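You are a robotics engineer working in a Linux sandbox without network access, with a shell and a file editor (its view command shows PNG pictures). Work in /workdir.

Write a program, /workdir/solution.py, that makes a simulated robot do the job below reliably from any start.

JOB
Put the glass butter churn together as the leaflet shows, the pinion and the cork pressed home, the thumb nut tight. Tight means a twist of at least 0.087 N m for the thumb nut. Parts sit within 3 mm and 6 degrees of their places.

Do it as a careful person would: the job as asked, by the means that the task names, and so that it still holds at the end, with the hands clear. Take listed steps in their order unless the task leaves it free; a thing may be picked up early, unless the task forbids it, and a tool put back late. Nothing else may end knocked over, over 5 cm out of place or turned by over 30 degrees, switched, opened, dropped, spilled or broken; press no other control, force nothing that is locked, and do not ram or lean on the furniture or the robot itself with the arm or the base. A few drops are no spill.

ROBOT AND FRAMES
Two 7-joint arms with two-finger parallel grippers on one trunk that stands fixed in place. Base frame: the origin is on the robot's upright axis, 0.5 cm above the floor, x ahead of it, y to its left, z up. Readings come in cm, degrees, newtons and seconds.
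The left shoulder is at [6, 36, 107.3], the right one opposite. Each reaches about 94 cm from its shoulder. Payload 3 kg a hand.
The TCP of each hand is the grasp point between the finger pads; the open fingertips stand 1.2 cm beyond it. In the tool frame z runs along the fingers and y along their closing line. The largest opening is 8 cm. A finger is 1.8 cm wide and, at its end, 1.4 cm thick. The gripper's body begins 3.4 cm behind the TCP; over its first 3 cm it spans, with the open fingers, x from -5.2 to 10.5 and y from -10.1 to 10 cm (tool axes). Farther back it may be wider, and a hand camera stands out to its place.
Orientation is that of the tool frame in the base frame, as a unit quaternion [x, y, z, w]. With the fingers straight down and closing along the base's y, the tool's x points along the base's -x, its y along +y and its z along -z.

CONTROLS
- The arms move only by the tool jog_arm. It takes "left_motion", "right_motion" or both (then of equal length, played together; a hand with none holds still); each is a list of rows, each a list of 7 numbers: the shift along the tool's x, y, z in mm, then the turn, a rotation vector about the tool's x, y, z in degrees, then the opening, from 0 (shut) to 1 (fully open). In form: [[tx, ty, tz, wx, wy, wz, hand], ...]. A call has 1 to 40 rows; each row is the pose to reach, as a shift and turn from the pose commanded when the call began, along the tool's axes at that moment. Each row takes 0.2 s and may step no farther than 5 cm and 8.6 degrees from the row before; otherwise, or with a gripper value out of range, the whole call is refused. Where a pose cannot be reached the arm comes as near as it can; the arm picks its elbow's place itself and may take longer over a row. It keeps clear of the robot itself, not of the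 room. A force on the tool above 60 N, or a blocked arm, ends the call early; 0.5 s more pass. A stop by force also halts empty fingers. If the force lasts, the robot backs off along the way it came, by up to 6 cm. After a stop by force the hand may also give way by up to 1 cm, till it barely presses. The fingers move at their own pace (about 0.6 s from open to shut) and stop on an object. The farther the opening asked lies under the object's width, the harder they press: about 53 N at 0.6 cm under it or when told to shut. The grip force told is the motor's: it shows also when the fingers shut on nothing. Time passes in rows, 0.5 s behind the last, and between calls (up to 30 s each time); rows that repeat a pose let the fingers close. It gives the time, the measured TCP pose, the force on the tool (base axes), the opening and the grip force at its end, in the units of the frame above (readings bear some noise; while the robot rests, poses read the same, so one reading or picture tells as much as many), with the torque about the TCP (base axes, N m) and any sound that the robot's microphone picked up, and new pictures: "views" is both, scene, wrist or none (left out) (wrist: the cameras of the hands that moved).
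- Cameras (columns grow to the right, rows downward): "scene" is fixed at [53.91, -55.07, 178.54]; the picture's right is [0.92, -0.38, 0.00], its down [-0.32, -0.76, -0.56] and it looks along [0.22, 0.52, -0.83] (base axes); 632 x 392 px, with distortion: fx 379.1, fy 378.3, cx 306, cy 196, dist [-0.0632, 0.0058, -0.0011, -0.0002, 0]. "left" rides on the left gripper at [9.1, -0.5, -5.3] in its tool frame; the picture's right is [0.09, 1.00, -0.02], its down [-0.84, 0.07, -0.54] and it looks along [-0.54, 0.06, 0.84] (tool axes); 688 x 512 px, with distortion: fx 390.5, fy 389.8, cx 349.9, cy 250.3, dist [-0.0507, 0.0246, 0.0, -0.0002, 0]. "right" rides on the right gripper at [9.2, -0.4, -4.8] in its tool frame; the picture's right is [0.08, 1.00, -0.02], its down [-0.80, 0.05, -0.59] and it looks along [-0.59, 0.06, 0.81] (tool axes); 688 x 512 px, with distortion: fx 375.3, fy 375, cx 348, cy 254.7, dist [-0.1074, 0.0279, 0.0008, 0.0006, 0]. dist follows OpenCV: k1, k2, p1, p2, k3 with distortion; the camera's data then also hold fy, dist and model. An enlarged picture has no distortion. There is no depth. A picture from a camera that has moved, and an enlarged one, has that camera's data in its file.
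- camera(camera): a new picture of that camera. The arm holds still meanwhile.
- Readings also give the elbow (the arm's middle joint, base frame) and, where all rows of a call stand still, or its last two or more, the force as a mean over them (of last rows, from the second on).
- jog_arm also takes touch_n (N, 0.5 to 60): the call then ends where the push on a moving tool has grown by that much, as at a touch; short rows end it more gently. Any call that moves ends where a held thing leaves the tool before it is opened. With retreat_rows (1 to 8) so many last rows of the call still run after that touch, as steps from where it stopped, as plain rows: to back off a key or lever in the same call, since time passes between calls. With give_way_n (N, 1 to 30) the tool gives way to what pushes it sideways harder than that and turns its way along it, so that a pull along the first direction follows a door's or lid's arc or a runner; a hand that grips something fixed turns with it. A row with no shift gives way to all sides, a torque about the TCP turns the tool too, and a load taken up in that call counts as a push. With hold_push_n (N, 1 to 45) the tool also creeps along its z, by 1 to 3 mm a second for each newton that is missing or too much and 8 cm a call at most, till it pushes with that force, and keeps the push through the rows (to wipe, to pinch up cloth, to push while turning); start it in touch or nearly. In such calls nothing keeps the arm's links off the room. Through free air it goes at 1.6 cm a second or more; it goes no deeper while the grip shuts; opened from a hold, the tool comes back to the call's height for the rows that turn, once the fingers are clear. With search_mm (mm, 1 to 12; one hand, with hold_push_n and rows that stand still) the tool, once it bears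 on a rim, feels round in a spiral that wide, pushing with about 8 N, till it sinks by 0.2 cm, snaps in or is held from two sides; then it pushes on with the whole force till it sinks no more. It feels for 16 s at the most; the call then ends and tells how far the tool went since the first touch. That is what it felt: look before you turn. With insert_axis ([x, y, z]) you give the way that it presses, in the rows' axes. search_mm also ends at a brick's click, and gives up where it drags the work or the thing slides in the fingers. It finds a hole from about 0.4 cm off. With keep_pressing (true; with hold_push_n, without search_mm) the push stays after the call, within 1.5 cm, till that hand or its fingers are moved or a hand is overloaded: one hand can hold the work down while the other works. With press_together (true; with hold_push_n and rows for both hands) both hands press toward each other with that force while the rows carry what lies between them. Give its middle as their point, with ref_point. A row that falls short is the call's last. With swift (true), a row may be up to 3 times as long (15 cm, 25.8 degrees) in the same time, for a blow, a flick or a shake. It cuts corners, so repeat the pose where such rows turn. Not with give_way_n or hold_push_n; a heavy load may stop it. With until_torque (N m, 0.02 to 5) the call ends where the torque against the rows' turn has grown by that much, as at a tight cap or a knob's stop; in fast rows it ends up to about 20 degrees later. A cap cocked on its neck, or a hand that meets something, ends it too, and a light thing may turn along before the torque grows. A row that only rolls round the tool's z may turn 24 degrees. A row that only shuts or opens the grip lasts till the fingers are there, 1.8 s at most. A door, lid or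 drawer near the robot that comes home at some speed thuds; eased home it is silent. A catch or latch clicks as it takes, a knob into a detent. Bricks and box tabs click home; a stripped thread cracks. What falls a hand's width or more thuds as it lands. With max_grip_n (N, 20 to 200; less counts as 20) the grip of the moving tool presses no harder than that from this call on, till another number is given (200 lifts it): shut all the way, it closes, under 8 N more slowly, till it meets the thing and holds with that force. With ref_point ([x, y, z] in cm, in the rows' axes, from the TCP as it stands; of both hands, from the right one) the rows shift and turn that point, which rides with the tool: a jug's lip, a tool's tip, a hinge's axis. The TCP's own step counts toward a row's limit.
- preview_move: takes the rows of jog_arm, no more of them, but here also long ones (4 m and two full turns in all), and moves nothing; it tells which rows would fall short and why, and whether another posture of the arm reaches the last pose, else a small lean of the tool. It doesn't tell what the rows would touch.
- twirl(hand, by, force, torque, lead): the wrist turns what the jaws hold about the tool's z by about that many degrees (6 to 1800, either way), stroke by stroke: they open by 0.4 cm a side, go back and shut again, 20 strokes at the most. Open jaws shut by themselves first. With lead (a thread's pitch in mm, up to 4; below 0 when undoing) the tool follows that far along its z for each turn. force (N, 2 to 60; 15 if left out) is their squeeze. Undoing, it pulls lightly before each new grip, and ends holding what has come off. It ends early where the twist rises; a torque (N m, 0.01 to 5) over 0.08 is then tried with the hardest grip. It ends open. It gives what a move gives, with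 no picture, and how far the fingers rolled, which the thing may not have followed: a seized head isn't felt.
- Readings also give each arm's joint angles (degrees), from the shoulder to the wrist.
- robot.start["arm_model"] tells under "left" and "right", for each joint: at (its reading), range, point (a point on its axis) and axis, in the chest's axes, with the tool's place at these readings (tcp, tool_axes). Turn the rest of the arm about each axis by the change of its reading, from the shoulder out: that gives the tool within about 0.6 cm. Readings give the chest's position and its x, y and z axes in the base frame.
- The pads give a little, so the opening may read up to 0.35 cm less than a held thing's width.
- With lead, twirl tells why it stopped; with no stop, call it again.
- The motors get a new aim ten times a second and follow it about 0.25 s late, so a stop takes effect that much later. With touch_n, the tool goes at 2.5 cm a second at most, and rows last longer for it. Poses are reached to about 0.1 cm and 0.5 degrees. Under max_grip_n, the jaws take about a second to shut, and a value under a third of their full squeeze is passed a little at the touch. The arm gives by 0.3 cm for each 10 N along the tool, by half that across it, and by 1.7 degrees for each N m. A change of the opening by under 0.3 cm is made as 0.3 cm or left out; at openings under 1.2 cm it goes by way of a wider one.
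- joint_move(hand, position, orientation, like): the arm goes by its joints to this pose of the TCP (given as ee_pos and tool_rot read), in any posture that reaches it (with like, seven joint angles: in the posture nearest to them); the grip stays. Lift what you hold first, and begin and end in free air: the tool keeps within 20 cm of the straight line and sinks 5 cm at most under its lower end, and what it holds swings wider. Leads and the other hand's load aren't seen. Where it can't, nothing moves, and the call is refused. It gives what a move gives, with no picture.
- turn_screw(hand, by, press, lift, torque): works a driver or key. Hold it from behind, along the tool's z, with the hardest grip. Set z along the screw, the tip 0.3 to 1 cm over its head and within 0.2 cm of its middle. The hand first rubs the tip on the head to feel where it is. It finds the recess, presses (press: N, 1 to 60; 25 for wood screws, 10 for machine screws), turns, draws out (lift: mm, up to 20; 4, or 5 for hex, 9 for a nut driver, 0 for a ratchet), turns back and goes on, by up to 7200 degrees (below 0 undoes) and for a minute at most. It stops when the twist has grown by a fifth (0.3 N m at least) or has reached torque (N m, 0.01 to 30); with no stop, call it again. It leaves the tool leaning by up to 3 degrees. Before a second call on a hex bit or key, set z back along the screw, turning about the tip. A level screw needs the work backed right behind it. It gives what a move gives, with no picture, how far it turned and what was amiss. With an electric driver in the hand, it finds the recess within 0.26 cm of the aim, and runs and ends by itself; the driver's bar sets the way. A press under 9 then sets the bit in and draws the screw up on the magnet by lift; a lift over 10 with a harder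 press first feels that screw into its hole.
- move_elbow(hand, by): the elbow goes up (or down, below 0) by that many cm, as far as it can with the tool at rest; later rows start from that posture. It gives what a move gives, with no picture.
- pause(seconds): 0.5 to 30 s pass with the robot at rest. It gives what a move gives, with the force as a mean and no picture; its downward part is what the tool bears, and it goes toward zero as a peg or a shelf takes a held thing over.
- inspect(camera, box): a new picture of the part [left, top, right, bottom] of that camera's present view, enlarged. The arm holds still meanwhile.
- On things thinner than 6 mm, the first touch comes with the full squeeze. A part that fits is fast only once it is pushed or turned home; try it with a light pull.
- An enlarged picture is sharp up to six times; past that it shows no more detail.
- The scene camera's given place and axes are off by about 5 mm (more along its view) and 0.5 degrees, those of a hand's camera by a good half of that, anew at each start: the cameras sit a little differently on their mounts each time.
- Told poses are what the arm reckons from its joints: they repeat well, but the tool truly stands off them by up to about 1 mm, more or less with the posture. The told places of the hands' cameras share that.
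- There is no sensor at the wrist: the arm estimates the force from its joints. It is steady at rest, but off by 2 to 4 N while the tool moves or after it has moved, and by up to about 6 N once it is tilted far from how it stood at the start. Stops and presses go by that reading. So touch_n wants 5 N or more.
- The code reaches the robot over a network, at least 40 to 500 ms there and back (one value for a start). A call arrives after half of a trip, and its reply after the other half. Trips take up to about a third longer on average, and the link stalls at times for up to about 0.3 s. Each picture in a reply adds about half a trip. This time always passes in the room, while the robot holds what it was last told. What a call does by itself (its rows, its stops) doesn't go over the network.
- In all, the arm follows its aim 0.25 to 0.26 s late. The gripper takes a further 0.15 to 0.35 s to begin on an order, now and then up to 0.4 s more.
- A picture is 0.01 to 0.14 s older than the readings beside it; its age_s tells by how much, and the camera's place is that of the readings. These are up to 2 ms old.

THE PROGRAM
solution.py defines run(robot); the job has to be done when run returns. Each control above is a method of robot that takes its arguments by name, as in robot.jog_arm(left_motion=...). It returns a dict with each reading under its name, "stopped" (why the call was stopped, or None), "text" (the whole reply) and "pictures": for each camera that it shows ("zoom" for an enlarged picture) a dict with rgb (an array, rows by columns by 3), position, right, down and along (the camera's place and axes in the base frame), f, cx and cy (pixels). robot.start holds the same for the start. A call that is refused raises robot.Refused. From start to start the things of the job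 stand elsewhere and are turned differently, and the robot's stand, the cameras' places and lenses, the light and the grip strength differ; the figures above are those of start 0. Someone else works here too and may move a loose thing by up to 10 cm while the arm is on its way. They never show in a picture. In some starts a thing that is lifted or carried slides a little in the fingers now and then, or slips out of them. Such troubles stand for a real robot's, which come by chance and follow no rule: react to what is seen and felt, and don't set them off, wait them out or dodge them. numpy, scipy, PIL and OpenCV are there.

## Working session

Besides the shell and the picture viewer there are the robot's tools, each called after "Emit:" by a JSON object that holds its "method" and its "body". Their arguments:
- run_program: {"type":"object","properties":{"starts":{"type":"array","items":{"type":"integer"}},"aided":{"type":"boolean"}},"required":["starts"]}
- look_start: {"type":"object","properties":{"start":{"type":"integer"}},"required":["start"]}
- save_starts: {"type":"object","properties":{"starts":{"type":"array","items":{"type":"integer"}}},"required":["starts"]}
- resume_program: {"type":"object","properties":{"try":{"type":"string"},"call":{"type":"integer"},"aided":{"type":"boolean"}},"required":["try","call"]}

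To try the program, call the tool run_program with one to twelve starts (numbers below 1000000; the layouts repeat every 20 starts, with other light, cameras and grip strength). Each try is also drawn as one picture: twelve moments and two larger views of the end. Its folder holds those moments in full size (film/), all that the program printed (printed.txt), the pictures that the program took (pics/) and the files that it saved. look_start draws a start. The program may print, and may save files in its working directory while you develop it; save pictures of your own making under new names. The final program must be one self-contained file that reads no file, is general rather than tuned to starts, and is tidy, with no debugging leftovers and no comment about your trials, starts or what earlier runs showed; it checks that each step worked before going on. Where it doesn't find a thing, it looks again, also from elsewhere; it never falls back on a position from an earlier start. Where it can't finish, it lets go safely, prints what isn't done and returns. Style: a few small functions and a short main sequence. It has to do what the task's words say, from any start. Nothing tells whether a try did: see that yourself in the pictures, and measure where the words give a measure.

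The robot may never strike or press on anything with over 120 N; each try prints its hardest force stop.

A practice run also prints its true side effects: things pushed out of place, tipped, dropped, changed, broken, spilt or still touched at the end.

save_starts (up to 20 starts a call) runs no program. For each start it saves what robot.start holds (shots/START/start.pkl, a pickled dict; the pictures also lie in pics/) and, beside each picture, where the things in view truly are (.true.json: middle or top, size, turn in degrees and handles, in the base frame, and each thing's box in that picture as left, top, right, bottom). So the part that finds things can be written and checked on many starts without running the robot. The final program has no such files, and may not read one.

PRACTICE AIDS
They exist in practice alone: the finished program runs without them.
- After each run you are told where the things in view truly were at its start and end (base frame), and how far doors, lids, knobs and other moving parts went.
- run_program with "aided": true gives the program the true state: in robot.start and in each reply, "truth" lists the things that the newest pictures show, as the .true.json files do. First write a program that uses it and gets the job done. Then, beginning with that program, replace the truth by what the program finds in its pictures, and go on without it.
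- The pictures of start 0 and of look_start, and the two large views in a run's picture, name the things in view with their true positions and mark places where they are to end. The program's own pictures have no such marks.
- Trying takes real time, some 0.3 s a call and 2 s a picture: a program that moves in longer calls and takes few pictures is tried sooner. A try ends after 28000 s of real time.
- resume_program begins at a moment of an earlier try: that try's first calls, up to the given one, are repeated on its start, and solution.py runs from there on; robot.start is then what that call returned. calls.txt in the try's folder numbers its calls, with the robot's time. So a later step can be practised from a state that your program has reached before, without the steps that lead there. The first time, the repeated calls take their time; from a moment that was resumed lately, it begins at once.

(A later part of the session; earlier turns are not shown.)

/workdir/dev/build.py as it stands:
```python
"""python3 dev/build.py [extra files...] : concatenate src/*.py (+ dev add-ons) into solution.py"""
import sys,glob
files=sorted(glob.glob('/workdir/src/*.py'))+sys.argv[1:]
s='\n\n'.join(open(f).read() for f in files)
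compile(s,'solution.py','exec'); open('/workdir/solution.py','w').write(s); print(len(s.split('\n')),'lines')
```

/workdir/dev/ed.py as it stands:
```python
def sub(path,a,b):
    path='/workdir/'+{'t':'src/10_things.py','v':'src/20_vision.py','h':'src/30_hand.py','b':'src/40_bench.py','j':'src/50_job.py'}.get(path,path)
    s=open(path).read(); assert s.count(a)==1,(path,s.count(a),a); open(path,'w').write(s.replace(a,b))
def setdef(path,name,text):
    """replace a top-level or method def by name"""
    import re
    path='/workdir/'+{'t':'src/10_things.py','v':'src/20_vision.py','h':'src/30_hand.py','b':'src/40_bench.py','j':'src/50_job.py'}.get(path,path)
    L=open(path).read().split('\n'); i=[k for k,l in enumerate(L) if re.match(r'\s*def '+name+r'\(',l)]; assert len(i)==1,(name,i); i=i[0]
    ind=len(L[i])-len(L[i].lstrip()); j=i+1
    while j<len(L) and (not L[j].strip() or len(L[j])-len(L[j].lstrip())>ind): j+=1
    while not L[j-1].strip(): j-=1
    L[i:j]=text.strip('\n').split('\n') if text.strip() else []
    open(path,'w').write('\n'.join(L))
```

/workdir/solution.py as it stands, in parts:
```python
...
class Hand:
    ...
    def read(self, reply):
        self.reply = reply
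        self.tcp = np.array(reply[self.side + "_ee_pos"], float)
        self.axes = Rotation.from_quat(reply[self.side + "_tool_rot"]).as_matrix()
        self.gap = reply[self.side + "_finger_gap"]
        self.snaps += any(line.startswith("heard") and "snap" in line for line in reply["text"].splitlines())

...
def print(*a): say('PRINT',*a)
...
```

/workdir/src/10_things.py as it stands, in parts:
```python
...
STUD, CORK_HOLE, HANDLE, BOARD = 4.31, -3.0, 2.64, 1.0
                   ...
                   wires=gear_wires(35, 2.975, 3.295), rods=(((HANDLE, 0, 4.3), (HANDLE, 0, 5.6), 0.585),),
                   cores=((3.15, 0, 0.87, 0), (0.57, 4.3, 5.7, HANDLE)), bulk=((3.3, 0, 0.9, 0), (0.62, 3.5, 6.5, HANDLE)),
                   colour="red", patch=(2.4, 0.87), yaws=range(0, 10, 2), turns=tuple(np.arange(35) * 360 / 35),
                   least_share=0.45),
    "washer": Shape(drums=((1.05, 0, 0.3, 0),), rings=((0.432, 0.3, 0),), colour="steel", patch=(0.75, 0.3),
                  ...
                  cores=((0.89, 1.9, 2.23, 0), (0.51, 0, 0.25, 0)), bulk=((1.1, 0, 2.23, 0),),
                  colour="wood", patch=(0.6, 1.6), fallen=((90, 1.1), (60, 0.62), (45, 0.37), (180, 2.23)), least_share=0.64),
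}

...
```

```bash
cd /workdir && cat src/30_hand.py src/40_bench.py
```

```text
# ---------------------------------------------------------------- a hand and its camera

@lru_cache
def gripper_points(opening):
    """Points that fill the fingers, the gripper, its camera and the wrist, in the tool frame."""
    y = opening / 2
    blocks = (((-0.9, 0.9), (y, y + 1.4), (-0.6, 1.1)), ((-1.1, 1.1), (y + 0.3, y + 2), (-1.9, -1)),
              ((-1.1, 1.1), (y + 0.3, y + 2.6), (-3.4, -2.3)), ((-2, 2), (0, 10.3), (-4, -3.4)),
              ((-2.8, 2.8), (0, 10.3), (-9, -5)), ((-5.2, -3.2), (0, 1.6), (-8, -4)),
              ((3.5, 6.5), (0, 2), (-6, -5)), ((7.2, 10.8), (0, 2.4), (-5, -3.4)), ((-4.5, 4.5), (0, 4.5), (-14, -10)))
    grids = [np.meshgrid(*(np.linspace(a, b, int(b - a) + 2) for a, b in block)) for block in blocks]
    half = np.vstack([np.reshape(grid, (3, -1)).T for grid in grids])
    return np.vstack([half, half * [1, -1, 1]])


POSTURE = [-110, 45, 115, 130, -55, 55, -145]   # elbow out, and every joint far from the ends of its range


class Hand:
    """One arm. It keeps the last readings (tcp, axes, gap) and the pose it was sent to (aim, heading, lean)."""

    def __init__(self, robot, side):
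        self.robot, self.side, self.snaps = robot, side, 0
        self.outward = 1 if side == "left" else -1
        self.shoulder = np.add(robot.start["chest position"], [6, 36 * self.outward, 0])
        self.read(robot.start)
        self.heading, self.opening = 180 * self.outward, min(self.gap, 8)
        self.accept_pose()
        self.camera_turn, self.camera_shift = np.eye(3), np.zeros(3)
        self.lens = self.look()
        self.hold = self.origin = None

    def read(self, reply):
        self.reply = reply
        self.tcp = np.array(reply[self.side + "_ee_pos"], float)
        self.axes = Rotation.from_quat(reply[self.side + "_tool_rot"]).as_matrix()
        self.gap = reply[self.side + "_finger_gap"]
        self.snaps += any(line.startswith("heard") and "snap" in line for line in reply["text"].splitlines())

    def accept_pose(self):
        """Takes the measured pose as the commanded one."""
        self.aim, self.aim_axes = self.tcp, self.axes
        self.heading += wrap(bearing(self.axes[:, 1]) + 90 - self.heading)
        self.lean = np.degrees(np.arcsin(self.axes[2, 0]))

    def facing(self, point):
        return bearing(point - self.shoulder)

    def spare_reach(self, point, heading, lean):
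        """How much farther the wrist could be from the shoulder at this pose."""
        along = attitude(heading, lean)[:, 2]
        wrist = point - 20.7 * along - self.shoulder
        return 71.9 - np.hypot(wrist @ along, norm(np.cross(wrist, along)) - 8.8)

    def within_reach(self, point, heading, lean, margin=0.5):
        """The point, or one at its height that is as much nearer to the shoulder as the arm needs."""
        for _ in range(3):
            point = point + level(self.facing(point)) * min(self.spare_reach(point, heading, lean) - margin, 0)
        return point

    def headings(self, point, lean):
        """The headings that the wrist can take over a point."""
        return self.facing(point) + self.outward * (np.arange(-40, 76, 5) if lean > 10 else np.arange(-55, 246, 5))

    @property
    def held(self):
        """The thing in the fingers, in the base frame (`hold` has it in the tool's)."""
        return self.hold and replace(self.hold, foot=self.tcp + self.axes @ self.hold.foot,
                                     axes=self.axes @ self.hold.axes)

    @held.setter
    def held(self, thing):
        self.hold = thing and replace(thing, foot=(thing.foot - self.tcp) @ self.axes, axes=self.axes.T @ thing.axes)

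    @property
    def righting_lean(self):
        """The lean at which the held part stands upright."""
        return np.degrees(np.arctan2(self.hold.axes[0, 2], -self.hold.axes[2, 2]))

    def row(self, point, axes, opening):
        shift, spin = (point - self.aim) @ self.aim_axes * 10, turn_vector(self.aim_axes.T @ axes)
        return [float(value) for value in (*shift, *spin, opening / 8)]

    def jog(self, rows, **options):
        self.read(self.robot.jog_arm(**{self.side + "_motion": rows}, **options))
        return self.reply["stopped"]

    def move(self, point, heading=None, lean=None, step=3.0, **options):
        """Moves on a straight line, `step` cm a row. Gives the reason if it was stopped on the way."""
        start = np.array([*self.aim, self.heading, self.lean])
        goal = np.array([*point, self.heading if heading is None else heading, self.lean if lean is None else lean])
        count = max(norm((goal - start)[:3]) / step, norm((goal - start)[3:]) / 7.5, 1)
        stations = np.linspace(start, goal, int(np.ceil(count)) + 1)[1:]
        for station in stations[:-1]:
            station[:3] = self.within_reach(station[:3], *station[3:], margin=0.2)
        for leg in np.array_split(stations, len(stations) // 40 + 1):
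            stopped = self.jog([self.row(at[:3], attitude(*at[3:]), self.opening) for at in leg], **options)
            if stopped:
                self.heading = min(leg, key=lambda at: norm(at[:3] - self.tcp)
                                   + norm(turn_vector(self.axes.T @ attitude(*at[3:]))))[3]
                self.accept_pose()
                return stopped
            self.aim, (self.heading, self.lean) = leg[-1, :3], leg[-1, 3:]
            self.aim_axes = attitude(self.heading, self.lean)
        if not options and norm(self.aim - self.tcp) > 0.5:
            self.accept_pose()
        return None

    def go(self, point, heading=None, lean=None):
        """Moves through free air, and checks that it has arrived."""
        stopped = self.move(point, heading, lean)
        if stopped or norm(self.tcp - point) > 2:
            raise Trouble(f"the {self.side} hand did not arrive: {stopped or 'out of reach'}")

    def rest_at(self, point):
        """Goes to a point in free air and takes an easy posture there."""
        orientation = Rotation.from_matrix(attitude(0, 35)).as_quat().tolist()
        try:
            self.read(self.robot.joint_move(hand=self.side, position=point.tolist(), orientation=orientation,
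                                            like=POSTURE))
            self.heading = 0
            self.accept_pose()
        except self.robot.Refused:
            self.move(point, 0, 35)

    def settle(self, within):
        """Works off the error that the joints' friction leaves at the TCP, or at the foot of what is held."""
        offset = self.hold.foot if self.hold else np.zeros(3)
        for _ in range(6):
            error = self.aim - self.tcp + (self.aim_axes - self.axes) @ offset
            skew = turn_vector(self.aim_axes @ self.axes.T)
            if norm(skew) > 5 or norm(error) > 0.8:
                self.accept_pose()
                raise Trouble(f"the {self.side} hand does not get to its place")
            if norm(skew) > 0.8:
                self.jog([self.row(2 * self.aim - self.tcp, turn(skew) @ self.aim_axes, self.opening)])
            elif norm(error * [1, 1, 0.4]) > within:
                self.jog([self.row(self.aim + 0.8 * error, self.aim_axes, self.opening)])
            else:
                return

    def grip(self, opening, **options):
        self.opening = min(opening, 8)
        self.jog([self.row(self.aim, self.aim_axes, self.opening)] * 2, **options)

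    def press(self, force, dwell=7, spin=0):
        """Presses straight down for `dwell` rows and turns by `spin` under that force. The push stays on."""
        angles = np.r_[np.zeros(dwell), np.linspace(0, spin, int(abs(spin) / 7) + 2)[1:]]
        stopped = self.jog([self.row(self.aim, turn(UP * angle) @ self.aim_axes, self.opening) for angle in angles],
                           hold_push_n=force, insert_axis=(-UP @ self.aim_axes).tolist())
        self.heading += spin
        self.aim_axes = turn(UP * spin) @ self.aim_axes
        if stopped:
            self.accept_pose()

    def loosen(self, opening):
        """Opens the fingers, which ends any push on what they held."""
        self.grip(opening)
        self.accept_pose()

    def look(self):
        return View(self.robot.camera(camera=self.side)["pictures"][self.side], self)

    def zoom(self, points, margin):
        """An enlarged picture of these points and a margin around them."""
        lens = self.lens
        points = lens.tcp + (points - self.tcp) @ self.axes @ lens.tool.T
        pixels, margin = lens.project(points), margin * lens.density(points.mean(0))
        low, high = np.clip([pixels.min(0) - margin, pixels.max(0) + margin], 0, lens.size)
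        half = lens.size / 2 * np.clip(max((high - low) / lens.size), 1 / 6, 0.99)
        middle = np.clip((low + high) / 2, half, lens.size - half)
        box = [int(edge) for edge in (*(middle - half), *(middle + half))]
        return View(self.robot.inspect(camera=self.side, box=box)["pictures"]["zoom"], self)

    def calibrate(self):
        """Corrects the camera's told place by where it sees the open finger pads."""
        self.grip(8)
        pads = Thing("pads", self.tcp, np.ones(3), self.axes)
        views = [self.zoom(pads.world([[0.4, 4.8 * side, 0]]), 2) for side in (-1, 1)]
        seen = fit(views, place_pads(views, pads), freedom(0.5, 0.5, 0.1, 0.3), reach=12)
        if seen.certain:
            self.camera_turn, self.camera_shift = seen.axes.T @ self.axes, (self.tcp - seen.foot) @ seen.axes
            self.lens = self.look()
        return seen.certain
# ---------------------------------------------------------------- the bench

# Places on the counter to look at: x, and y toward the hand's own side.
STATIONS = ((70, 26), (70, 8), (73, 42), (80, 24), (60, 32), (70, -8), (80, 6), (60, 12), (70, 56))


class Bench:
    """Where the things were last seen, and how a hand looks at them and gets about among them."""

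    def __init__(self, robot):
        self.hands = {side: Hand(robot, side) for side in ("left", "right")}
        self.working = self.hands["left"]
        self.things, self.homes, self.snags, self.fitted, self.screwed = {}, {}, [], [], 0
        self.counter, self.scale = None, np.ones(3)
        self.ceiling = min(hand.tcp[2] for hand in self.hands.values()) - 3

    def cylinders(self, without=None):
        """What a hand has to keep out of: the things, the parts' stands, and whatever the fingers have met."""
        stands = [[*self.homes[name].foot[:2], self.counter + top * self.scale[2], radius * self.scale[0]]
                  for name, (radius, top) in STANDS.items() if name in self.homes]
        things = [thing.cylinders() for name, thing in self.things.items() if name != without]
        return np.vstack([np.zeros((0, 4)), *stands, *things, *self.snags])

    def lowest(self, hand, point, heading, lean, margin):
        """The lowest height of the TCP over a point at which the hand and its load clear everything."""
        if self.counter is None:
            return self.ceiling
        body = np.vstack([gripper_points(round(hand.gap, 1))] + ([hand.hold.hull()] if hand.hold else []))
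        body = body @ attitude(heading, lean).T + at_height(point, 0)
        radii = np.zeros(len(body))
        if hand.hold:
            body = np.vstack([body, at_height(point, 0) + attitude(heading, lean) @ hand.hold.foot])
            radii = np.append(radii, hand.hold.cylinders()[:, 3].max())
        posts = self.cylinders()
        near = norm(body[:, None, :2] - posts[:, :2]) < radii[:, None] + posts[:, 3] + margin
        ground = np.where(near, posts[:, 2], 0).max(1, initial=self.counter + 2.2)
        return (ground - body[:, 2]).max() + margin / 2

    def travel(self, hand, point, heading, lean):
        """Goes over the things to a point, or to as near above it as is clear."""
        start, goal = np.array([*hand.aim, hand.heading, hand.lean]), np.array([*point, heading, lean])
        span = norm((goal - start)[:2]) + norm((goal - start)[3:]) / 5
        height = max(self.lowest(hand, at[:3], *at[3:], 1.2 if span < 10 else 3.5)
                     for at in np.linspace(start, goal, int(span / 1.5) + 2))
        end = at_height(point, max(point[2], self.lowest(hand, point, heading, lean, 1.2)))
        if hand.aim[2] < height - 0.05:
            hand.go(hand.within_reach(at_height(hand.aim, height), hand.heading, hand.lean))
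        if end[2] < height - 0.05:
            hand.go(hand.within_reach(at_height(end, height), heading, lean), heading, lean)
        hand.go(end, heading, lean)

    def park(self, hand):
        point = np.array([57, 6 + 42 * hand.outward, self.ceiling])
        if norm((hand.aim - point)[:2]) > 1:
            if self.things:
                self.travel(hand, point, 0, 35)
            hand.rest_at(point)

    def engage(self, side):
        """Gives a hand, with the other one out of its way."""
        if self.working.side != side:
            self.park(self.working)
            self.working = self.hands[side]
        return self.working

    def note(self, thing):
        """Keeps a thing's pose. If it is fitted, the rest of the churn is turned and shifted to suit it."""
        if thing.name in self.fitted:
            base, off = self.things[STEPS[thing.name].base], STEPS[thing.name].seat[0] * self.scale[0]
            spin = (thing.yaw - self.things["lid"].yaw if thing.name == "lid"
                    else bearing((thing.foot - base.foot) * off) - base.yaw if off else 0)
            shift = at_height(thing.foot - base.foot - level(base.yaw + spin) * off, 0)
            if thing.name == "paddle":   # it has some play
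                shift *= 1 - 0.2 / max(norm(shift), 0.2)
            for name in ["jar"] + self.fitted:
                self.things[name] = self.things[name].swung(UP * spin, base.foot)
                self.things[name].foot += shift
        if norm((thing.foot - self.homes.get(thing.name, thing).foot)[:2]) < 0.6:
            self.homes[thing.name] = thing
        self.things[thing.name] = thing

    def all_but(self, name):
        return [thing for thing in (self.working.held, *self.things.values()) if thing and thing.name != name]

    def glance(self, hand, guesses, slack, spread):
        """Looks for a thing near some guesses from where the hand is. Gives the best match and the picture."""
        first = guesses[0]
        turned = [first.swung(UP * yaw, first.middle).hull() for yaw in range(0, 360, 90 if first.upright else 360)]
        view = hand.zoom(np.vstack(turned), slack + 0.2)
        return best_of(recognise(view, guess, slack, spread, self.all_but(first.name)) for guess in guesses), view

    def resting(self, name):
        """How a thing may stand or lie: for each ground that it may be on, a list of its poses over the origin."""
        if name in self.fitted:
            return [[Thing(name, UP * self.things[name].foot[2], self.scale)]]
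        grounds, ways = [STEPS[name].rest if name in STEPS else 0], [(0, 0)]
        if name in STEPS and name in self.things:
            lid_top = 1.5 + (STEPS["lid"].seat[1] if "lid" in self.fitted else STEPS["lid"].rest)
            grounds += [ground for ground in (BOARD, 0, lid_top) if abs(ground - grounds[0]) > 0.5]
            ways += SHAPES[name].fallen
        return [[Thing(name, UP * (self.counter + (ground + foot) * self.scale[2]), self.scale,
                       turn([0, tilt, 0]) @ turn(UP * 45)) for tilt, foot in ways] for ground in grounds]

    def spot(self, hand, view, name):
        """Tries the likeliest places for a thing in a wide picture. Gives the best match."""
        fits = [Thing(name, view.eye, self.scale)]
        for poses in self.resting(name):
            for guess in likely_places(view, poses, self.all_but(name))[:3]:
                rivals = [replace(pose, foot=pose.foot + at_height(guess.middle - pose.middle, 0))
                          for pose in poses if abs(pose.tilt - guess.tilt) > 5]
                fits.append(self.glance(hand, [guess, *rivals], 1.0, freedom(height=0.3, tilt=3 * bool(rivals)))[0])
                if fits[-1].certain:
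                    return fits[-1]
        return best_of(fits)

    def overlook(self, hand, place):
        """A wide picture, from high up, with a place on the counter near its middle."""
        heading, lens = hand.facing(place), hand.lens
        to_base = attitude(heading, 40) @ lens.tool.T
        ahead = to_base @ (lens.eye - lens.tcp + 28 * lens.ray(lens.size * [0.5, 0.42]))
        self.travel(hand, hand.within_reach(at_height(place - ahead, self.ceiling), heading, 40, 2), heading, 40)
        return hand.look()

    def scan(self, hand, name, others=()):
        """Looks for a thing, and for others on the way, from one place after another."""
        missing, places = [name, *others], [np.array([x, y * hand.outward, 0]) for x, y in STATIONS]
        if name in self.things:
            last = self.things[name].foot
            places = [last] + sorted(places, key=lambda place: norm((place - last)[:2]))
        for place in places:
            view = self.overlook(hand, place)
            for seen in [self.spot(hand, view, wanted) for wanted in missing]:
                if seen.found:
                    self.note(seen)
                    missing.remove(seen.name)
            if not missing:
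                return
        if name in missing:
            raise Impasse(f"could not find the {name}")

    def behold(self, hand, name, point, heading, lean, spread, slack=1.0):
        """Looks closely at a thing, with the TCP at a point or above it."""
        self.travel(hand, hand.within_reach(point, heading, lean), heading, lean)
        seen, view = self.glance(hand, [self.things[name]], slack, spread)
        if not seen.found:
            raise Trouble(f"the {name} is not where it was", missing=name)
        self.note(seen)
        return view

    def examine(self, hand, name, heading, lean, spread):
        """Measures a loose part from two sides, the second with the fingers over it, and checks that it lies still."""
        views, places = [], []
        for back in (4, 0):
            point = grip_point(self.things[name], lean) - level(heading) * back + UP * (2 + back / 2)
            views.append(self.behold(hand, name, point, heading, lean, spread))
            places.append(self.things[name].middle)
        if norm((places[1] - places[0])[:2]) > 0.3:
            raise Trouble(f"the {name} does not lie still")
        self.note(fit(views, self.things[name], spread))
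        return self.things[name]

    def examine_fallen(self, hand, name):
        """Measures a fallen part from above on either side, as it may lie at any height."""
        part, views, pixels = self.things[name], [], []
        heading = hand.facing(part.middle)
        for side in (-90, 90):
            point = part.middle + level(bearing(part.axes[:, 2]) + side) * 4 - level(heading) * 8 + UP * 12
            views.append(self.behold(hand, name, point, heading, 35, freedom(height=0.3, tilt=3)))
            pixels.append(views[-1].project(self.things[name].middle))
        part = self.things[name]
        part = replace(part, foot=part.foot + crossing(views, pixels) - part.middle)
        self.note(fit(views, part, freedom(height=0.5, tilt=4), reach=14))
        if not self.things[name].found:
            raise Trouble(f"the {name} does not lie still", missing=name)
        return self.things[name]

    def find_lid(self):
        """Calibrates the cameras and finds the lid, and so roughly the counter's height and the kit's size."""
        left, right = self.hands.values()
        for hand in (right, left):
            calibrated = hand.calibrate()
            self.park(hand)
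            if not (calibrated or hand.calibrate()):
                raise Impasse(f"the {hand.side} camera does not see its fingers")
        views = []
        for x, y in STATIONS:
            views.append(self.overlook(left, np.array([x, y, 0])))
            lid = rough_lid(views[-3:])
            if lid:
                lid = fit(views[-3:], lid, freedom(height=1, width=0.1))
                lid = self.glance(left, [lid], 0.6, freedom(width=0.05, tallness=0.05))[0]
                if lid.found:
                    return self.take_measure(lid)
        raise Impasse("could not find the lid")

    def survey(self):
        """Finds the jar, and measures the counter's height and the kit's size on the lid and the paddle."""
        left = self.hands["left"]
        if "paddle" not in self.things:
            self.find_lid()
            self.scan(left, "paddle", ["jar"])
        if "jar" not in self.things:
            self.scan(self.engage("right"), "jar")
        for name, spread in (("lid", freedom(height=0.5, width=0.01, tallness=0.05)),
                             ("paddle", freedom(height=0.03, tilt=1, tallness=0.03))):
            self.take_measure(self.examine(self.engage("left"), name, left.facing(self.things[name].foot), 35, spread))

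    def take_measure(self, part):
        """Takes the kit's size and the counter's height from a part that stands on its board."""
        self.scale, self.counter = part.scale, part.foot[2] - STEPS[part.name].rest * part.scale[2]
        self.ceiling = self.counter + 25
        self.note(part)
        for name, thing in self.things.items():
            rest = STEPS[name].rest if name in STEPS else 0
            thing.scale, thing.foot = self.scale, at_height(thing.foot, self.counter + rest * self.scale[2])
```

```bash
cd /workdir && cat src/50_job.py
```

```text
# ---------------------------------------------------------------- choosing how to hold the hand

BACKWARD = -25   # the farthest that a hand can lean back with its fingertips on a flat top


def seat_of(bench, name):
    """A part as it is to sit on its base."""
    step = STEPS[name]
    base = bench.things[step.base]
    yaw = base.yaw
    if name == "lid":   # its stud is to point away from the hand that will turn the nut
        hand = nearer_hand(bench)
        yaw = hand.facing(base.foot) + (30 if hand.side == "left" else -5)
    foot = base.foot + (level(base.yaw) * step.seat[0] + UP * step.seat[1]) * bench.scale
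    return Thing(name, foot, bench.scale, turn(UP * yaw))


def nearer_hand(bench):
    return min(bench.hands.values(), key=lambda hand: norm(bench.things["jar"].foot - hand.shoulder))


def opening_for(part):
    return round(max(STEPS[part.name].width * part.scale[0] + 1.1, 2.6), 1)


def strain(bench, hand, part, heading, lean, rise):
    """How awkward a grip is: crowded, near the end of the arm's reach (up to `rise` above it), or askew."""
    point = grip_point(part, lean)
    posts = np.vstack([bench.cylinders(without=part.name), part.cylinders()])
    posts = posts[norm(posts[:, :2] - point[:2]) > posts[:, 3]]
    body = point + gripper_points(opening_for(part)) @ attitude(heading, lean).T
    room = np.maximum(norm(body[:, None, :2] - posts[:, :2]) - posts[:, 3], body[:, 2:] - posts[:, 2]).min(0)
    spare = min(hand.spare_reach(point + UP * z, heading, lean) for z in (0, rise))
    return (5 * (room.min(initial=9) < 0.1) + 0.4 * (np.maximum(1.2 - room, 0) ** 2).sum() + 10 * (spare < 0.2)
            + 0.2 * max(2.5 - spare, 0) + abs(heading - hand.facing(point)) * (lean + 3) / 8000)


def plan(bench, hand, part, goal, leans, any_turn):
    """The least awkward way to bring a part to a goal: strain, lean, heading to take it, heading to leave it."""
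    rise = 15 if part.name == "paddle" else 8 if part.name == "lid" else 4
    options = []
    for lean in leans:
        takes, leaves = hand.headings(part.foot, lean), hand.headings(goal.foot, lean)
        costs = np.add.outer([strain(bench, hand, part, heading, lean, rise) for heading in takes],
                             [strain(bench, hand, goal, heading, lean, rise) for heading in leaves])
        if not any_turn:
            costs += (wrap(leaves - takes[:, None] - goal.yaw + part.yaw) / (25 if part.name == "lid" else 8)) ** 2
        take, leave = np.unravel_index(costs.argmin(), costs.shape)
        options.append((costs.min() + 0.01 * abs(lean - leans[0]), lean, takes[take], leaves[leave]))
    return min(options)


# ---------------------------------------------------------------- handling a part

def has_lost(hand):
    return hand.gap < 0.3 * STEPS[hand.hold.name].width


def check_hold(hand):
    """Measures how the part sits in the fingers, where it may have slid and swung."""
    part, across, fits = hand.held, hand.axes[:, 1], []
    if has_lost(hand):
        raise Trouble(f"the {part.name} is not in the fingers")
    askew = np.degrees(part.axes[:, 2] @ across)   # the pads leave it no sideways tilt
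    part = part.swung(askew * np.cross(across, part.axes[:, 2]), hand.tcp)
    turned = [part.swung(part.axes[:, 2] * yaw, hand.tcp) for yaw in (0, -3, 3, -6, 6)]
    for slack, tips, plane in ((0.4, (0,), np.eye(3)[:2]), (2.0, range(-40, 41, 5), hand.axes.T[::2])):
        view = hand.zoom(part.hull(), slack + 0.2)
        guesses = [thing.swung(across * tip, hand.tcp) for thing in turned for tip in tips]
        fits += [fit([view], guess, freedom(0.3, 0.3, 3), reach=12)
                 for guess in [part] + search(view, guesses, slack, 0.03 + slack / 20, 3, plane=plane)]
        if best_of(fits).share > 0.75:
            break
    if best_of(fits).share < 0.5:
        raise Trouble(f"the {part.name} does not show between the fingers")
    hand.held = best_of(fits)
    taken, *grip = hand.origin
    if norm(attitude(*grip) @ hand.hold.axes[:, 2] - taken.axes[:, 2]) > np.radians(10 if part.shape.turns else 30):
        raise Trouble(f"the {part.name} has swung in the fingers")


def straddle(bench, hand, point):
    """Lowers the open fingers round a part."""
    hand.move(at_height(point, hand.aim[2]))
    if hand.move(point, step=0.5, touch_n=10) and hand.tcp[2] > point[2] + 0.2:
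        bench.snags += [[*(hand.tcp + hand.axes @ [-0.5, side * (hand.gap / 2 + 0.7), 1]), 0.4] for side in (-1, 1)]
        raise Trouble("the fingers met something on their way down")
    hand.settle(0.07)


def pick(bench, hand, name, heading, lean):
    hand.grip(opening_for(bench.things[name]))
    part = bench.things[name]
    if part.upright:
        part = bench.examine(hand, name, heading, lean, freedom(height=0.2, tilt=2))
    else:
        bench.travel(hand, grip_point(part, lean) + UP * 2, heading, lean)
    straddle(bench, hand, grip_point(part, lean))
    hand.held, hand.origin = bench.things.pop(name), (part, heading, lean)
    hand.grip(0, max_grip_n=STEPS[name].squeeze)
    hand.move(hand.aim + UP * 2.5, step=0.8)
    check_hold(hand)
    if grip_point(hand.held, lean)[2] < hand.tcp[2] - 0.9:
        raise Trouble(f"the {name} has slid down in the fingers")


def pose_for(hand, foot, heading, lean=45):
    """The TCP's place, heading and lean that bring the held part's foot to a point, upright or on its side."""
    lean = np.clip(lean + wrap(hand.righting_lean - lean, 90), BACKWARD, BACKWARD + 95)
    lean = hand.lean if abs(lean - hand.lean) < 1 else lean
    return foot - attitude(heading, lean) @ hand.hold.foot, heading, lean


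def lower(hand, height):
    """Lowers the held part till it bears on something. Gives how far above this height its foot stays."""
    for _ in range(2):
        hand.move(hand.aim - UP * (hand.held.foot[2] - height + 0.9), step=0.25, touch_n=7)
        if hand.held.foot[2] - height < 0.2 or has_lost(hand):
            break
    return hand.held.foot[2] - height


def release(bench, hand):
    part = hand.held
    hand.loosen(opening_for(part))
    hand.held = None
    bench.things[part.name] = part
    hand.move(hand.aim + UP * 2.5, step=1)


def put_down(bench, hand, goal, heading, lean):
    bench.travel(hand, *pose_for(hand, goal.foot + UP * 2.6, heading, lean))
    hand.settle(0.07)
    lower(hand, goal.foot[2])
    release(bench, hand)


def turn_round(bench, hand, name, yaw):
    """Lifts a part with the hand upright and puts it down again, turned toward a yaw."""
    goal = replace(bench.things[name], axes=turn(UP * yaw))
    _, lean, take, leave = plan(bench, hand, bench.things[name], goal, (0,), any_turn=False)
    pick(bench, hand, name, take, lean)
    put_down(bench, hand, hand.origin[0], leave, lean)


def fallen_grip(bench, hand, part, leans, period):
    """The least awkward grip that heads toward a fallen part's top, give or take periods: strain, heading, lean."""
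    top = bearing(part.axes[:, 2])
    grips = [(heading + wrap(top - heading, period), lean) for lean in leans
             for heading in hand.headings(part.foot, lean) if abs(wrap(top - heading, period)) < 3]
    return min([(strain(bench, hand, part, *grip, 4), *grip) for grip in grips], default=(99, 0, 0))


def lay_ready(bench, hand, name):
    """Lays a fallen part on its side in the open, with its top toward the arm."""
    capsized = bench.things[name].tilt > 150
    _, heading, lean = fallen_grip(bench, hand, bench.things[name], *(((50,), 5) if capsized else ((0, 20, 40), 180)))
    pick(bench, hand, name, heading, lean)
    lean = pose_for(hand, hand.tcp, heading, BACKWARD if capsized else 0)[2]
    middle = bench.homes["nut"].foot + UP * 1.1 if name == "cork" else bench.homes[name].foot + [-4, 8, 2]
    heading = min(hand.headings(middle, 0),
                  key=lambda heading: attitude(heading, lean) @ hand.hold.axes[:, 2] @ level(hand.facing(middle)))
    foot = middle - attitude(heading, lean) @ (hand.hold.middle - hand.hold.foot)
    put_down(bench, hand, replace(hand.held, foot=foot), heading, lean)
    bench.park(hand)
    bench.scan(hand, name)


def take_up(bench, hand, name):
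    """Picks a part up so that it can be fitted, moving it first if it lies badly. Gives the heading to fit it with."""
    leans, keyed = (35, 41, 47), bool(SHAPES[name].turns)
    for trial in range(5):
        part, seat = bench.things[name], seat_of(bench, name)
        if not part.upright:
            part = bench.examine_fallen(hand, name)
            cost, take, lean = fallen_grip(bench, hand, part, (max(BACKWARD, 40 - part.tilt),), 360)
            leave = plan(bench, hand, seat, seat, (lean + min(part.tilt, 90),), any_turn=True)[3]
            if part.tilt < 150 and cost < 3 + trial:
                break
            lay_ready(bench, hand, name)
        else:
            least, _, *best = plan(bench, hand, replace(part, axes=seat.axes), seat, leans, any_turn=True)
            cost, lean, take, leave = plan(bench, hand, part, seat, leans, any_turn=not keyed)
            if cost < least + 1 + trial:
                break
            turn_round(bench, hand, name, seat.yaw + best[0] - best[1])
    else:
        raise Impasse(f"the {name} lies so that it cannot be taken")
    pick(bench, hand, name, take, lean)
    return leave


# ---------------------------------------------------------------- fitting a part

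def find_entry(bench, hand, name, heading):
    """Looks past the held part at the point where it has to be threaded on."""
    step, seat = STEPS[name], seat_of(bench, name)
    point, heading, lean = pose_for(hand, seat.foot, heading)
    back = 2.8 + hand.hold.cylinders()[:, 3].max()
    point = point + UP * ((step.entry - step.seat[1]) * bench.scale[2] + 1.5) - level(heading) * back
    bench.behold(hand, step.guide, point, heading, lean, freedom(height=0.04, tilt=2 * (name == "lid")))
    if name == "lid":
        return bench.things["paddle"].world([0, 0, 16.4])
    entry = bench.things[step.base].world([step.seat[0], 0, step.entry])
    if not step.mark:
        return entry
    slack = 1.0 if name == "cork" else 0.2
    mark = recognise(hand.zoom(entry[None], 1 + slack), Thing(step.mark, entry, bench.scale), slack,
                     freedom(0.1, 0.02))
    if not mark.found:
        raise Trouble(f"the {step.mark} for the {name} does not show")
    return mark.foot


def thread_on(bench, hand, name, heading):
    """Brings the held part over its place and down onto it."""
    if name == "wheel":   # its handle is to point away from the pinion
        heading += wrap(seat_of(bench, name).yaw - hand.held.yaw + hand.heading - heading)
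    for trial in range(5):
        entry = find_entry(bench, hand, name, heading) + (trial > 1) * 0.1 * level(trial * 120)
        seat = seat_of(bench, name)
        bench.travel(hand, *pose_for(hand, entry + UP * 0.5, heading))
        check_hold(hand)
        point, heading, lean = pose_for(hand, entry + UP * 0.5, heading)
        hand.move(at_height(point, hand.aim[2]), heading, lean)
        if not hand.move(point, step=0.5, touch_n=10):
            hand.settle(0.035)
            if name == "lid" and not hand.move(hand.aim - UP * 2.8, step=0.25, touch_n=8):
                hand.move(hand.aim + at_height(seat.foot - entry, -1), step=0.3, touch_n=10)   # rights the paddle
            if -0.75 < lower(hand, seat.foot[2]) < STEPS[name].proud:
                return
        if has_lost(hand):
            raise Trouble(f"the {name} has left the fingers")
        hand.move(at_height(hand.aim, max(point[2], hand.aim[2]) + 0.5), step=0.5)
    raise Trouble(f"the {name} does not go on")


def press_home(hand, snaps):
    """Presses the held part home. Without one more snap, the fingers take it anew, as they may have slid down it."""
    for trial in range(3):
        if trial:
            part = hand.held
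            hand.loosen(opening_for(part))
            hand.move(hand.aim + 0.3 * UP - 0.15 * level(hand.heading))
            hand.grip(0)
            hand.held = part
        if has_lost(hand):
            return
        hand.press(45)
        hand.press(3, dwell=4)
        if hand.snaps > snaps:
            return


def is_seated(bench, part):
    off = part.foot - seat_of(bench, part.name).foot
    loose = 2 if part.name == "paddle" else 1   # it leans till the lid holds it
    return max(norm(off[:2]), abs(off[2])) < 0.6 * loose and part.tilt < 6 * loose


def install(bench, name):
    """Takes a part and fits it. A snap, or else a look, tells that it sits in its place."""
    hand = bench.engage(STEPS[name].side)
    unknown = [other for other in STEPS if other not in bench.things and STEPS[other].side == hand.side]
    if name in unknown:
        bench.scan(hand, name, unknown[1:])
    if not is_seated(bench, bench.things[name]):
        heading, snaps = take_up(bench, hand, name), hand.snaps
        thread_on(bench, hand, name, heading)
        if STEPS[name].pressed:
            press_home(hand, snaps)
        release(bench, hand)
        if hand.snaps > snaps:
            bench.things[name].foot = seat_of(bench, name).foot
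        else:
            point = hand.aim + UP * 2 - level(hand.heading) * 5
            bench.behold(hand, name, point, hand.heading, hand.lean, freedom(height=0.08, tilt=2))
            if not is_seated(bench, bench.things[name]):
                raise Trouble(f"the {name} does not sit in its place")
    bench.fitted.append(name)


# ---------------------------------------------------------------- the thumb nut

PITCH, NUT_HOME = 0.125, 4.75


def behold_churn(bench, hand):
    """Finds how the churn stands by its two gears. Gives its yaw."""
    heading = hand.facing(bench.things["lid"].foot)
    point = bench.things["lid"].world([2, 0, 13]) - level(heading) * 5
    for name in ("pinion", "wheel"):
        bench.behold(hand, name, point, heading, 35, freedom(height=0.04), slack=3)
    return bench.things["lid"].yaw


def straddle_nut(bench, hand):
    """Puts the open fingers round the nut. Gives the point that they turn about."""
    hand.grip(opening_for(bench.things["nut"]))
    bench.behold(hand, "wheel", seat_of(bench, "nut").foot + UP * 4, bench.things["wheel"].yaw, 35, freedom())
    centre = at_height(bench.things["wheel"].foot, bench.things["lid"].world([0, 0, NUT_HOME + 0.45])[2] + 1.42)
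    straddle(bench, hand, centre)
    return centre


def churn_swing(bench, hand):
    """How far the churn has turned clockwise round the held nut since it was last seen."""
    wheel = bench.things["wheel"]
    seen = bench.glance(hand, [wheel], 0.6, freedom(0.3, 0.02, 0.3))[0]
    if not seen.found or hand.gap < 0.7 * STEPS["nut"].width:
        raise Trouble("the nut is no longer between the fingers")
    swing = wrap(wheel.yaw - seen.yaw)
    lid = bench.things["lid"].swung(-UP * swing, wheel.foot)
    bench.note(replace(lid, foot=lid.foot + at_height(seen.foot - wheel.foot, 0)))
    return swing


def stroke_nut(bench, hand, angle, push, looks):
    """Turns the nut by an angle, or till the churn comes along. Gives the churn's swing at each look."""
    opening, swings = hand.opening, []
    hand.grip(0, max_grip_n=200)
    while len(swings) < looks and sum(swings[-2:]) < 11:
        hand.press(push, 0 if swings else 4, -angle / looks)
        swings.append(churn_swing(bench, hand))
    bench.screwed += len(swings) * angle / looks - sum(swings)
    hand.press(3, dwell=2)
    hand.loosen(opening)
    return swings


def stroke_headings(bench, hand, centre):
    """The first and last heading of a stroke that keeps clear of the crank handle and within the arm's reach."""
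    half = min(np.degrees(np.arccos((1.7 / bench.scale[0] + 0.32) / HANDLE)), 37.5)
    headings = [heading for heading in bench.things["wheel"].yaw + np.linspace(half, -half, 16)
                if hand.spare_reach(centre, heading, 35) > 1]
    if len(headings) < 7:
        raise Impasse("the nut is out of reach")
    return headings[0], headings[-1]


def screw_nut(bench):
    """Runs the nut down in strokes.

    The hand presses on the nut meanwhile, which brakes the churn on the counter with well over the twist
    that is asked for. So the nut is tight when it drags the churn round in the middle of a stroke.
    """
    hand = bench.engage(nearer_hand(bench).side)
    yaw, centre = behold_churn(bench, hand), straddle_nut(bench, hand)
    thread = 360 * (STEPS["nut"].seat[1] - NUT_HOME) * bench.scale[2] / PITCH
    push, looks, swings = 12, 1, [0]
    while len(swings) == looks and bench.screwed < 2 * thread:
        wheel = bench.things["wheel"]
        if norm((wheel.foot - centre)[:2]) > 0.3:
            centre = at_height((wheel.foot + centre) / 2, centre[2])
        first, last = stroke_headings(bench, hand, centre)
        if bench.screwed > 0.8 * thread or swings[-1] > (first - last) / 2:
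            push, looks = 25, int((first - last) / 15.5) + 1
        hand.move(centre, first, 35)
        hand.settle(0.12)
        swings = stroke_nut(bench, hand, first - last, push, looks)
    hand.move(hand.aim + UP * 3, step=1)
    if wrap(yaw - behold_churn(bench, hand)) < 6 or not 0.5 < bench.screwed / thread < 2:
        raise Trouble("the nut does not get tight")


# ---------------------------------------------------------------- the job

def recover(bench, missing):
    """Frees the hands, putting back what they hold, and looks for what is missing."""
    hand = bench.working
    if hand.hold and has_lost(hand):
        missing = hand.hold.name
        release(bench, hand)
    elif hand.hold and hand.held.upright:
        put_down(bench, hand, *hand.origin)
    else:
        let_go(bench)
    bench.park(hand)
    if missing:
        bench.scan(hand, missing)


def let_go(bench):
    """Opens the working hand where it is, after setting down what it holds, and lifts it clear."""
    hand = bench.working
    if hand.hold:
        lower(hand, bench.counter)
        release(bench, hand)
    elif hand.opening == 0:
        hand.grip(hand.gap + 1.2)
        hand.move(hand.aim + UP * 3, step=1)


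def perform(bench, step):
    """Does a step, and after trouble puts things right and does it again."""
    trouble = None
    for _ in range(7):
        try:
            if trouble:
                recover(bench, trouble.missing)
            return bench.survey() if step == "survey" else screw_nut(bench) if step == "screw" else install(bench, step)
        except Trouble as new_trouble:
            trouble = new_trouble
    raise Impasse(trouble)


ORDER = ("survey", "paddle", "lid", "pinion", "wheel", "washer", "nut", "screw", "cork")


def run(robot):
    bench = Bench(robot)
    for number, step in enumerate(ORDER):
        try:
            perform(bench, step)
        except (Impasse, robot.Refused) as reason:
            print(f"Stopped, because {reason}. Not done: {', '.join(ORDER[number:])}.")
            break
    try:
        let_go(bench)
        bench.park(bench.working)
    except (Trouble, robot.Refused) as reason:
        print(f"The hand could not be taken clear: {reason}.")
```

```bash
cd /workdir && cp -r src src_045 && python3 dev/build.py && awk 'length>120{print FILENAME":"FNR": "length}' src/*.py; python3 -m pyflakes solution.py 2>&1 | head; python3 - <<'E'
import ast,re,collections
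s=open('solution.py').read()
t=ast.parse(s)
names=collections.Counter(re.findall(r'[A-Za-z_]\w*',s))
for n in ast.walk(t):
    if isinstance(n,(ast.FunctionDef,ast.ClassDef)) and names[n.name]<2: print('unused def',n.name)
    if isinstance(n,ast.FunctionDef):
        st={x.id for x in ast.walk(n) if isinstance(x,ast.Name) and isinstance(x.ctx,ast.Store)}|{a.arg for a in n.args.args}
        ld={x.id for x in ast.walk(n) if isinstance(x,ast.Name) and isinstance(x.ctx,ast.Load)}
        if st-ld-{'_','self'}: print('unused local',n.name,st-ld-{'_','self'})
        L=n.end_lineno-n.lineno+1
        if L>22: print('long',n.name,L)
for n in t.body:
    if isinstance(n,ast.Assign):
        for x in ast.walk(n.targets[0]):
            if isinstance(x,ast.Name) and names[x.id]<2: print('unused const',x.id)
attrs=collections.Counter((x.attr,type(x.ctx).__name__) for x in ast.walk(t) if isinstance(x,ast.Attribute))
for (a,c) in attrs:
    if c=='Store' and (a,'Load') not in attrs: print('attr stored only',a)
E
grep -n -i -E "truth|open\(|pickle|debug|print\(|start [0-9]|run [0-9]|trial[s]" solution.py
```

```text
1410 lines
src/10_things.py:125: 123
src/10_things.py:134: 126
python3.13: No module named pyflakes
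long edge_points 23
long screw_nut 23
unused def run
1403:            print(f"Stopped, because {reason}. Not done: {', '.join(ORDER[number:])}.")
1409:        print(f"The hand could not be taken clear: {reason}.")
```

```bash
cd /workdir && python3 - <<'E'
exec(open('dev/ed.py').read())
s=open('src/10_things.py').read()
a='''                   cores=((3.15, 0, 0.87, 0), (0.57, 4.3, 5.7, HANDLE)), bulk=((3.3, 0, 0.9, 0), (0.62, 3.5, 6.5, HANDLE)),
                   colour="red", patch=(2.4, 0.87), yaws=range(0, 10, 2), turns=tuple(np.arange(35) * 360 / 35),
                   least_share=0.45),'''
b='''                   cores=((3.15, 0, 0.87, 0), (0.57, 4.3, 5.7, HANDLE)),
                   bulk=((3.3, 0, 0.9, 0), (0.62, 3.5, 6.5, HANDLE)), colour="red", patch=(2.4, 0.87),
                   yaws=range(0, 10, 2), turns=tuple(np.arange(35) * 360 / 35), least_share=0.45),'''
c='''                  colour="wood", patch=(0.6, 1.6), fallen=((90, 1.1), (60, 0.62), (45, 0.37), (180, 2.23)), least_share=0.64),'''
d='''                  colour="wood", patch=(0.6, 1.6), fallen=((90, 1.1), (60, 0.62), (45, 0.37), (180, 2.23)),
                  least_share=0.64),'''
print(a in s, c in s)
open('src/10_things.py','w').write(s.replace(a,b).replace(c,d))
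E
python3 dev/build.py && awk 'length>120{print FILENAME":"FNR": "length}' solution.py; diff -r src src_045; tail -25 solution.py; ls runs | tail -3
```

```text
True True
1411 lines
diff -r src/10_things.py src_045/10_things.py
125,127c125,127
<                    cores=((3.15, 0, 0.87, 0), (0.57, 4.3, 5.7, HANDLE)),
<                    bulk=((3.3, 0, 0.9, 0), (0.62, 3.5, 6.5, HANDLE)), colour="red", patch=(2.4, 0.87),
<                    yaws=range(0, 10, 2), turns=tuple(np.arange(35) * 360 / 35), least_share=0.45),
---
>                    cores=((3.15, 0, 0.87, 0), (0.57, 4.3, 5.7, HANDLE)), bulk=((3.3, 0, 0.9, 0), (0.62, 3.5, 6.5, HANDLE)),
>                    colour="red", patch=(2.4, 0.87), yaws=range(0, 10, 2), turns=tuple(np.arange(35) * 360 / 35),
>                    least_share=0.45),
134,135c134
<                   colour="wood", patch=(0.6, 1.6), fallen=((90, 1.1), (60, 0.62), (45, 0.37), (180, 2.23)),
<                   least_share=0.64),
---
>                   colour="wood", patch=(0.6, 1.6), fallen=((90, 1.1), (60, 0.62), (45, 0.37), (180, 2.23)), least_share=0.64),
        try:
            if trouble:
                recover(bench, trouble.missing)
            return bench.survey() if step == "survey" else screw_nut(bench) if step == "screw" else install(bench, step)
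        except Trouble as new_trouble:
            trouble = new_trouble
    raise Impasse(trouble)


ORDER = ("survey", "paddle", "lid", "pinion", "wheel", "washer", "nut", "screw", "cork")


def run(robot):
    bench = Bench(robot)
    for number, step in enumerate(ORDER):
        try:
            perform(bench, step)
        except (Impasse, robot.Refused) as reason:
            print(f"Stopped, because {reason}. Not done: {', '.join(ORDER[number:])}.")
            break
    try:
        let_go(bench)
        bench.park(bench.working)
    except (Trouble, robot.Refused) as reason:
        print(f"The hand could not be taken clear: {reason}.")
045_start123
045_start124
045_start125
```

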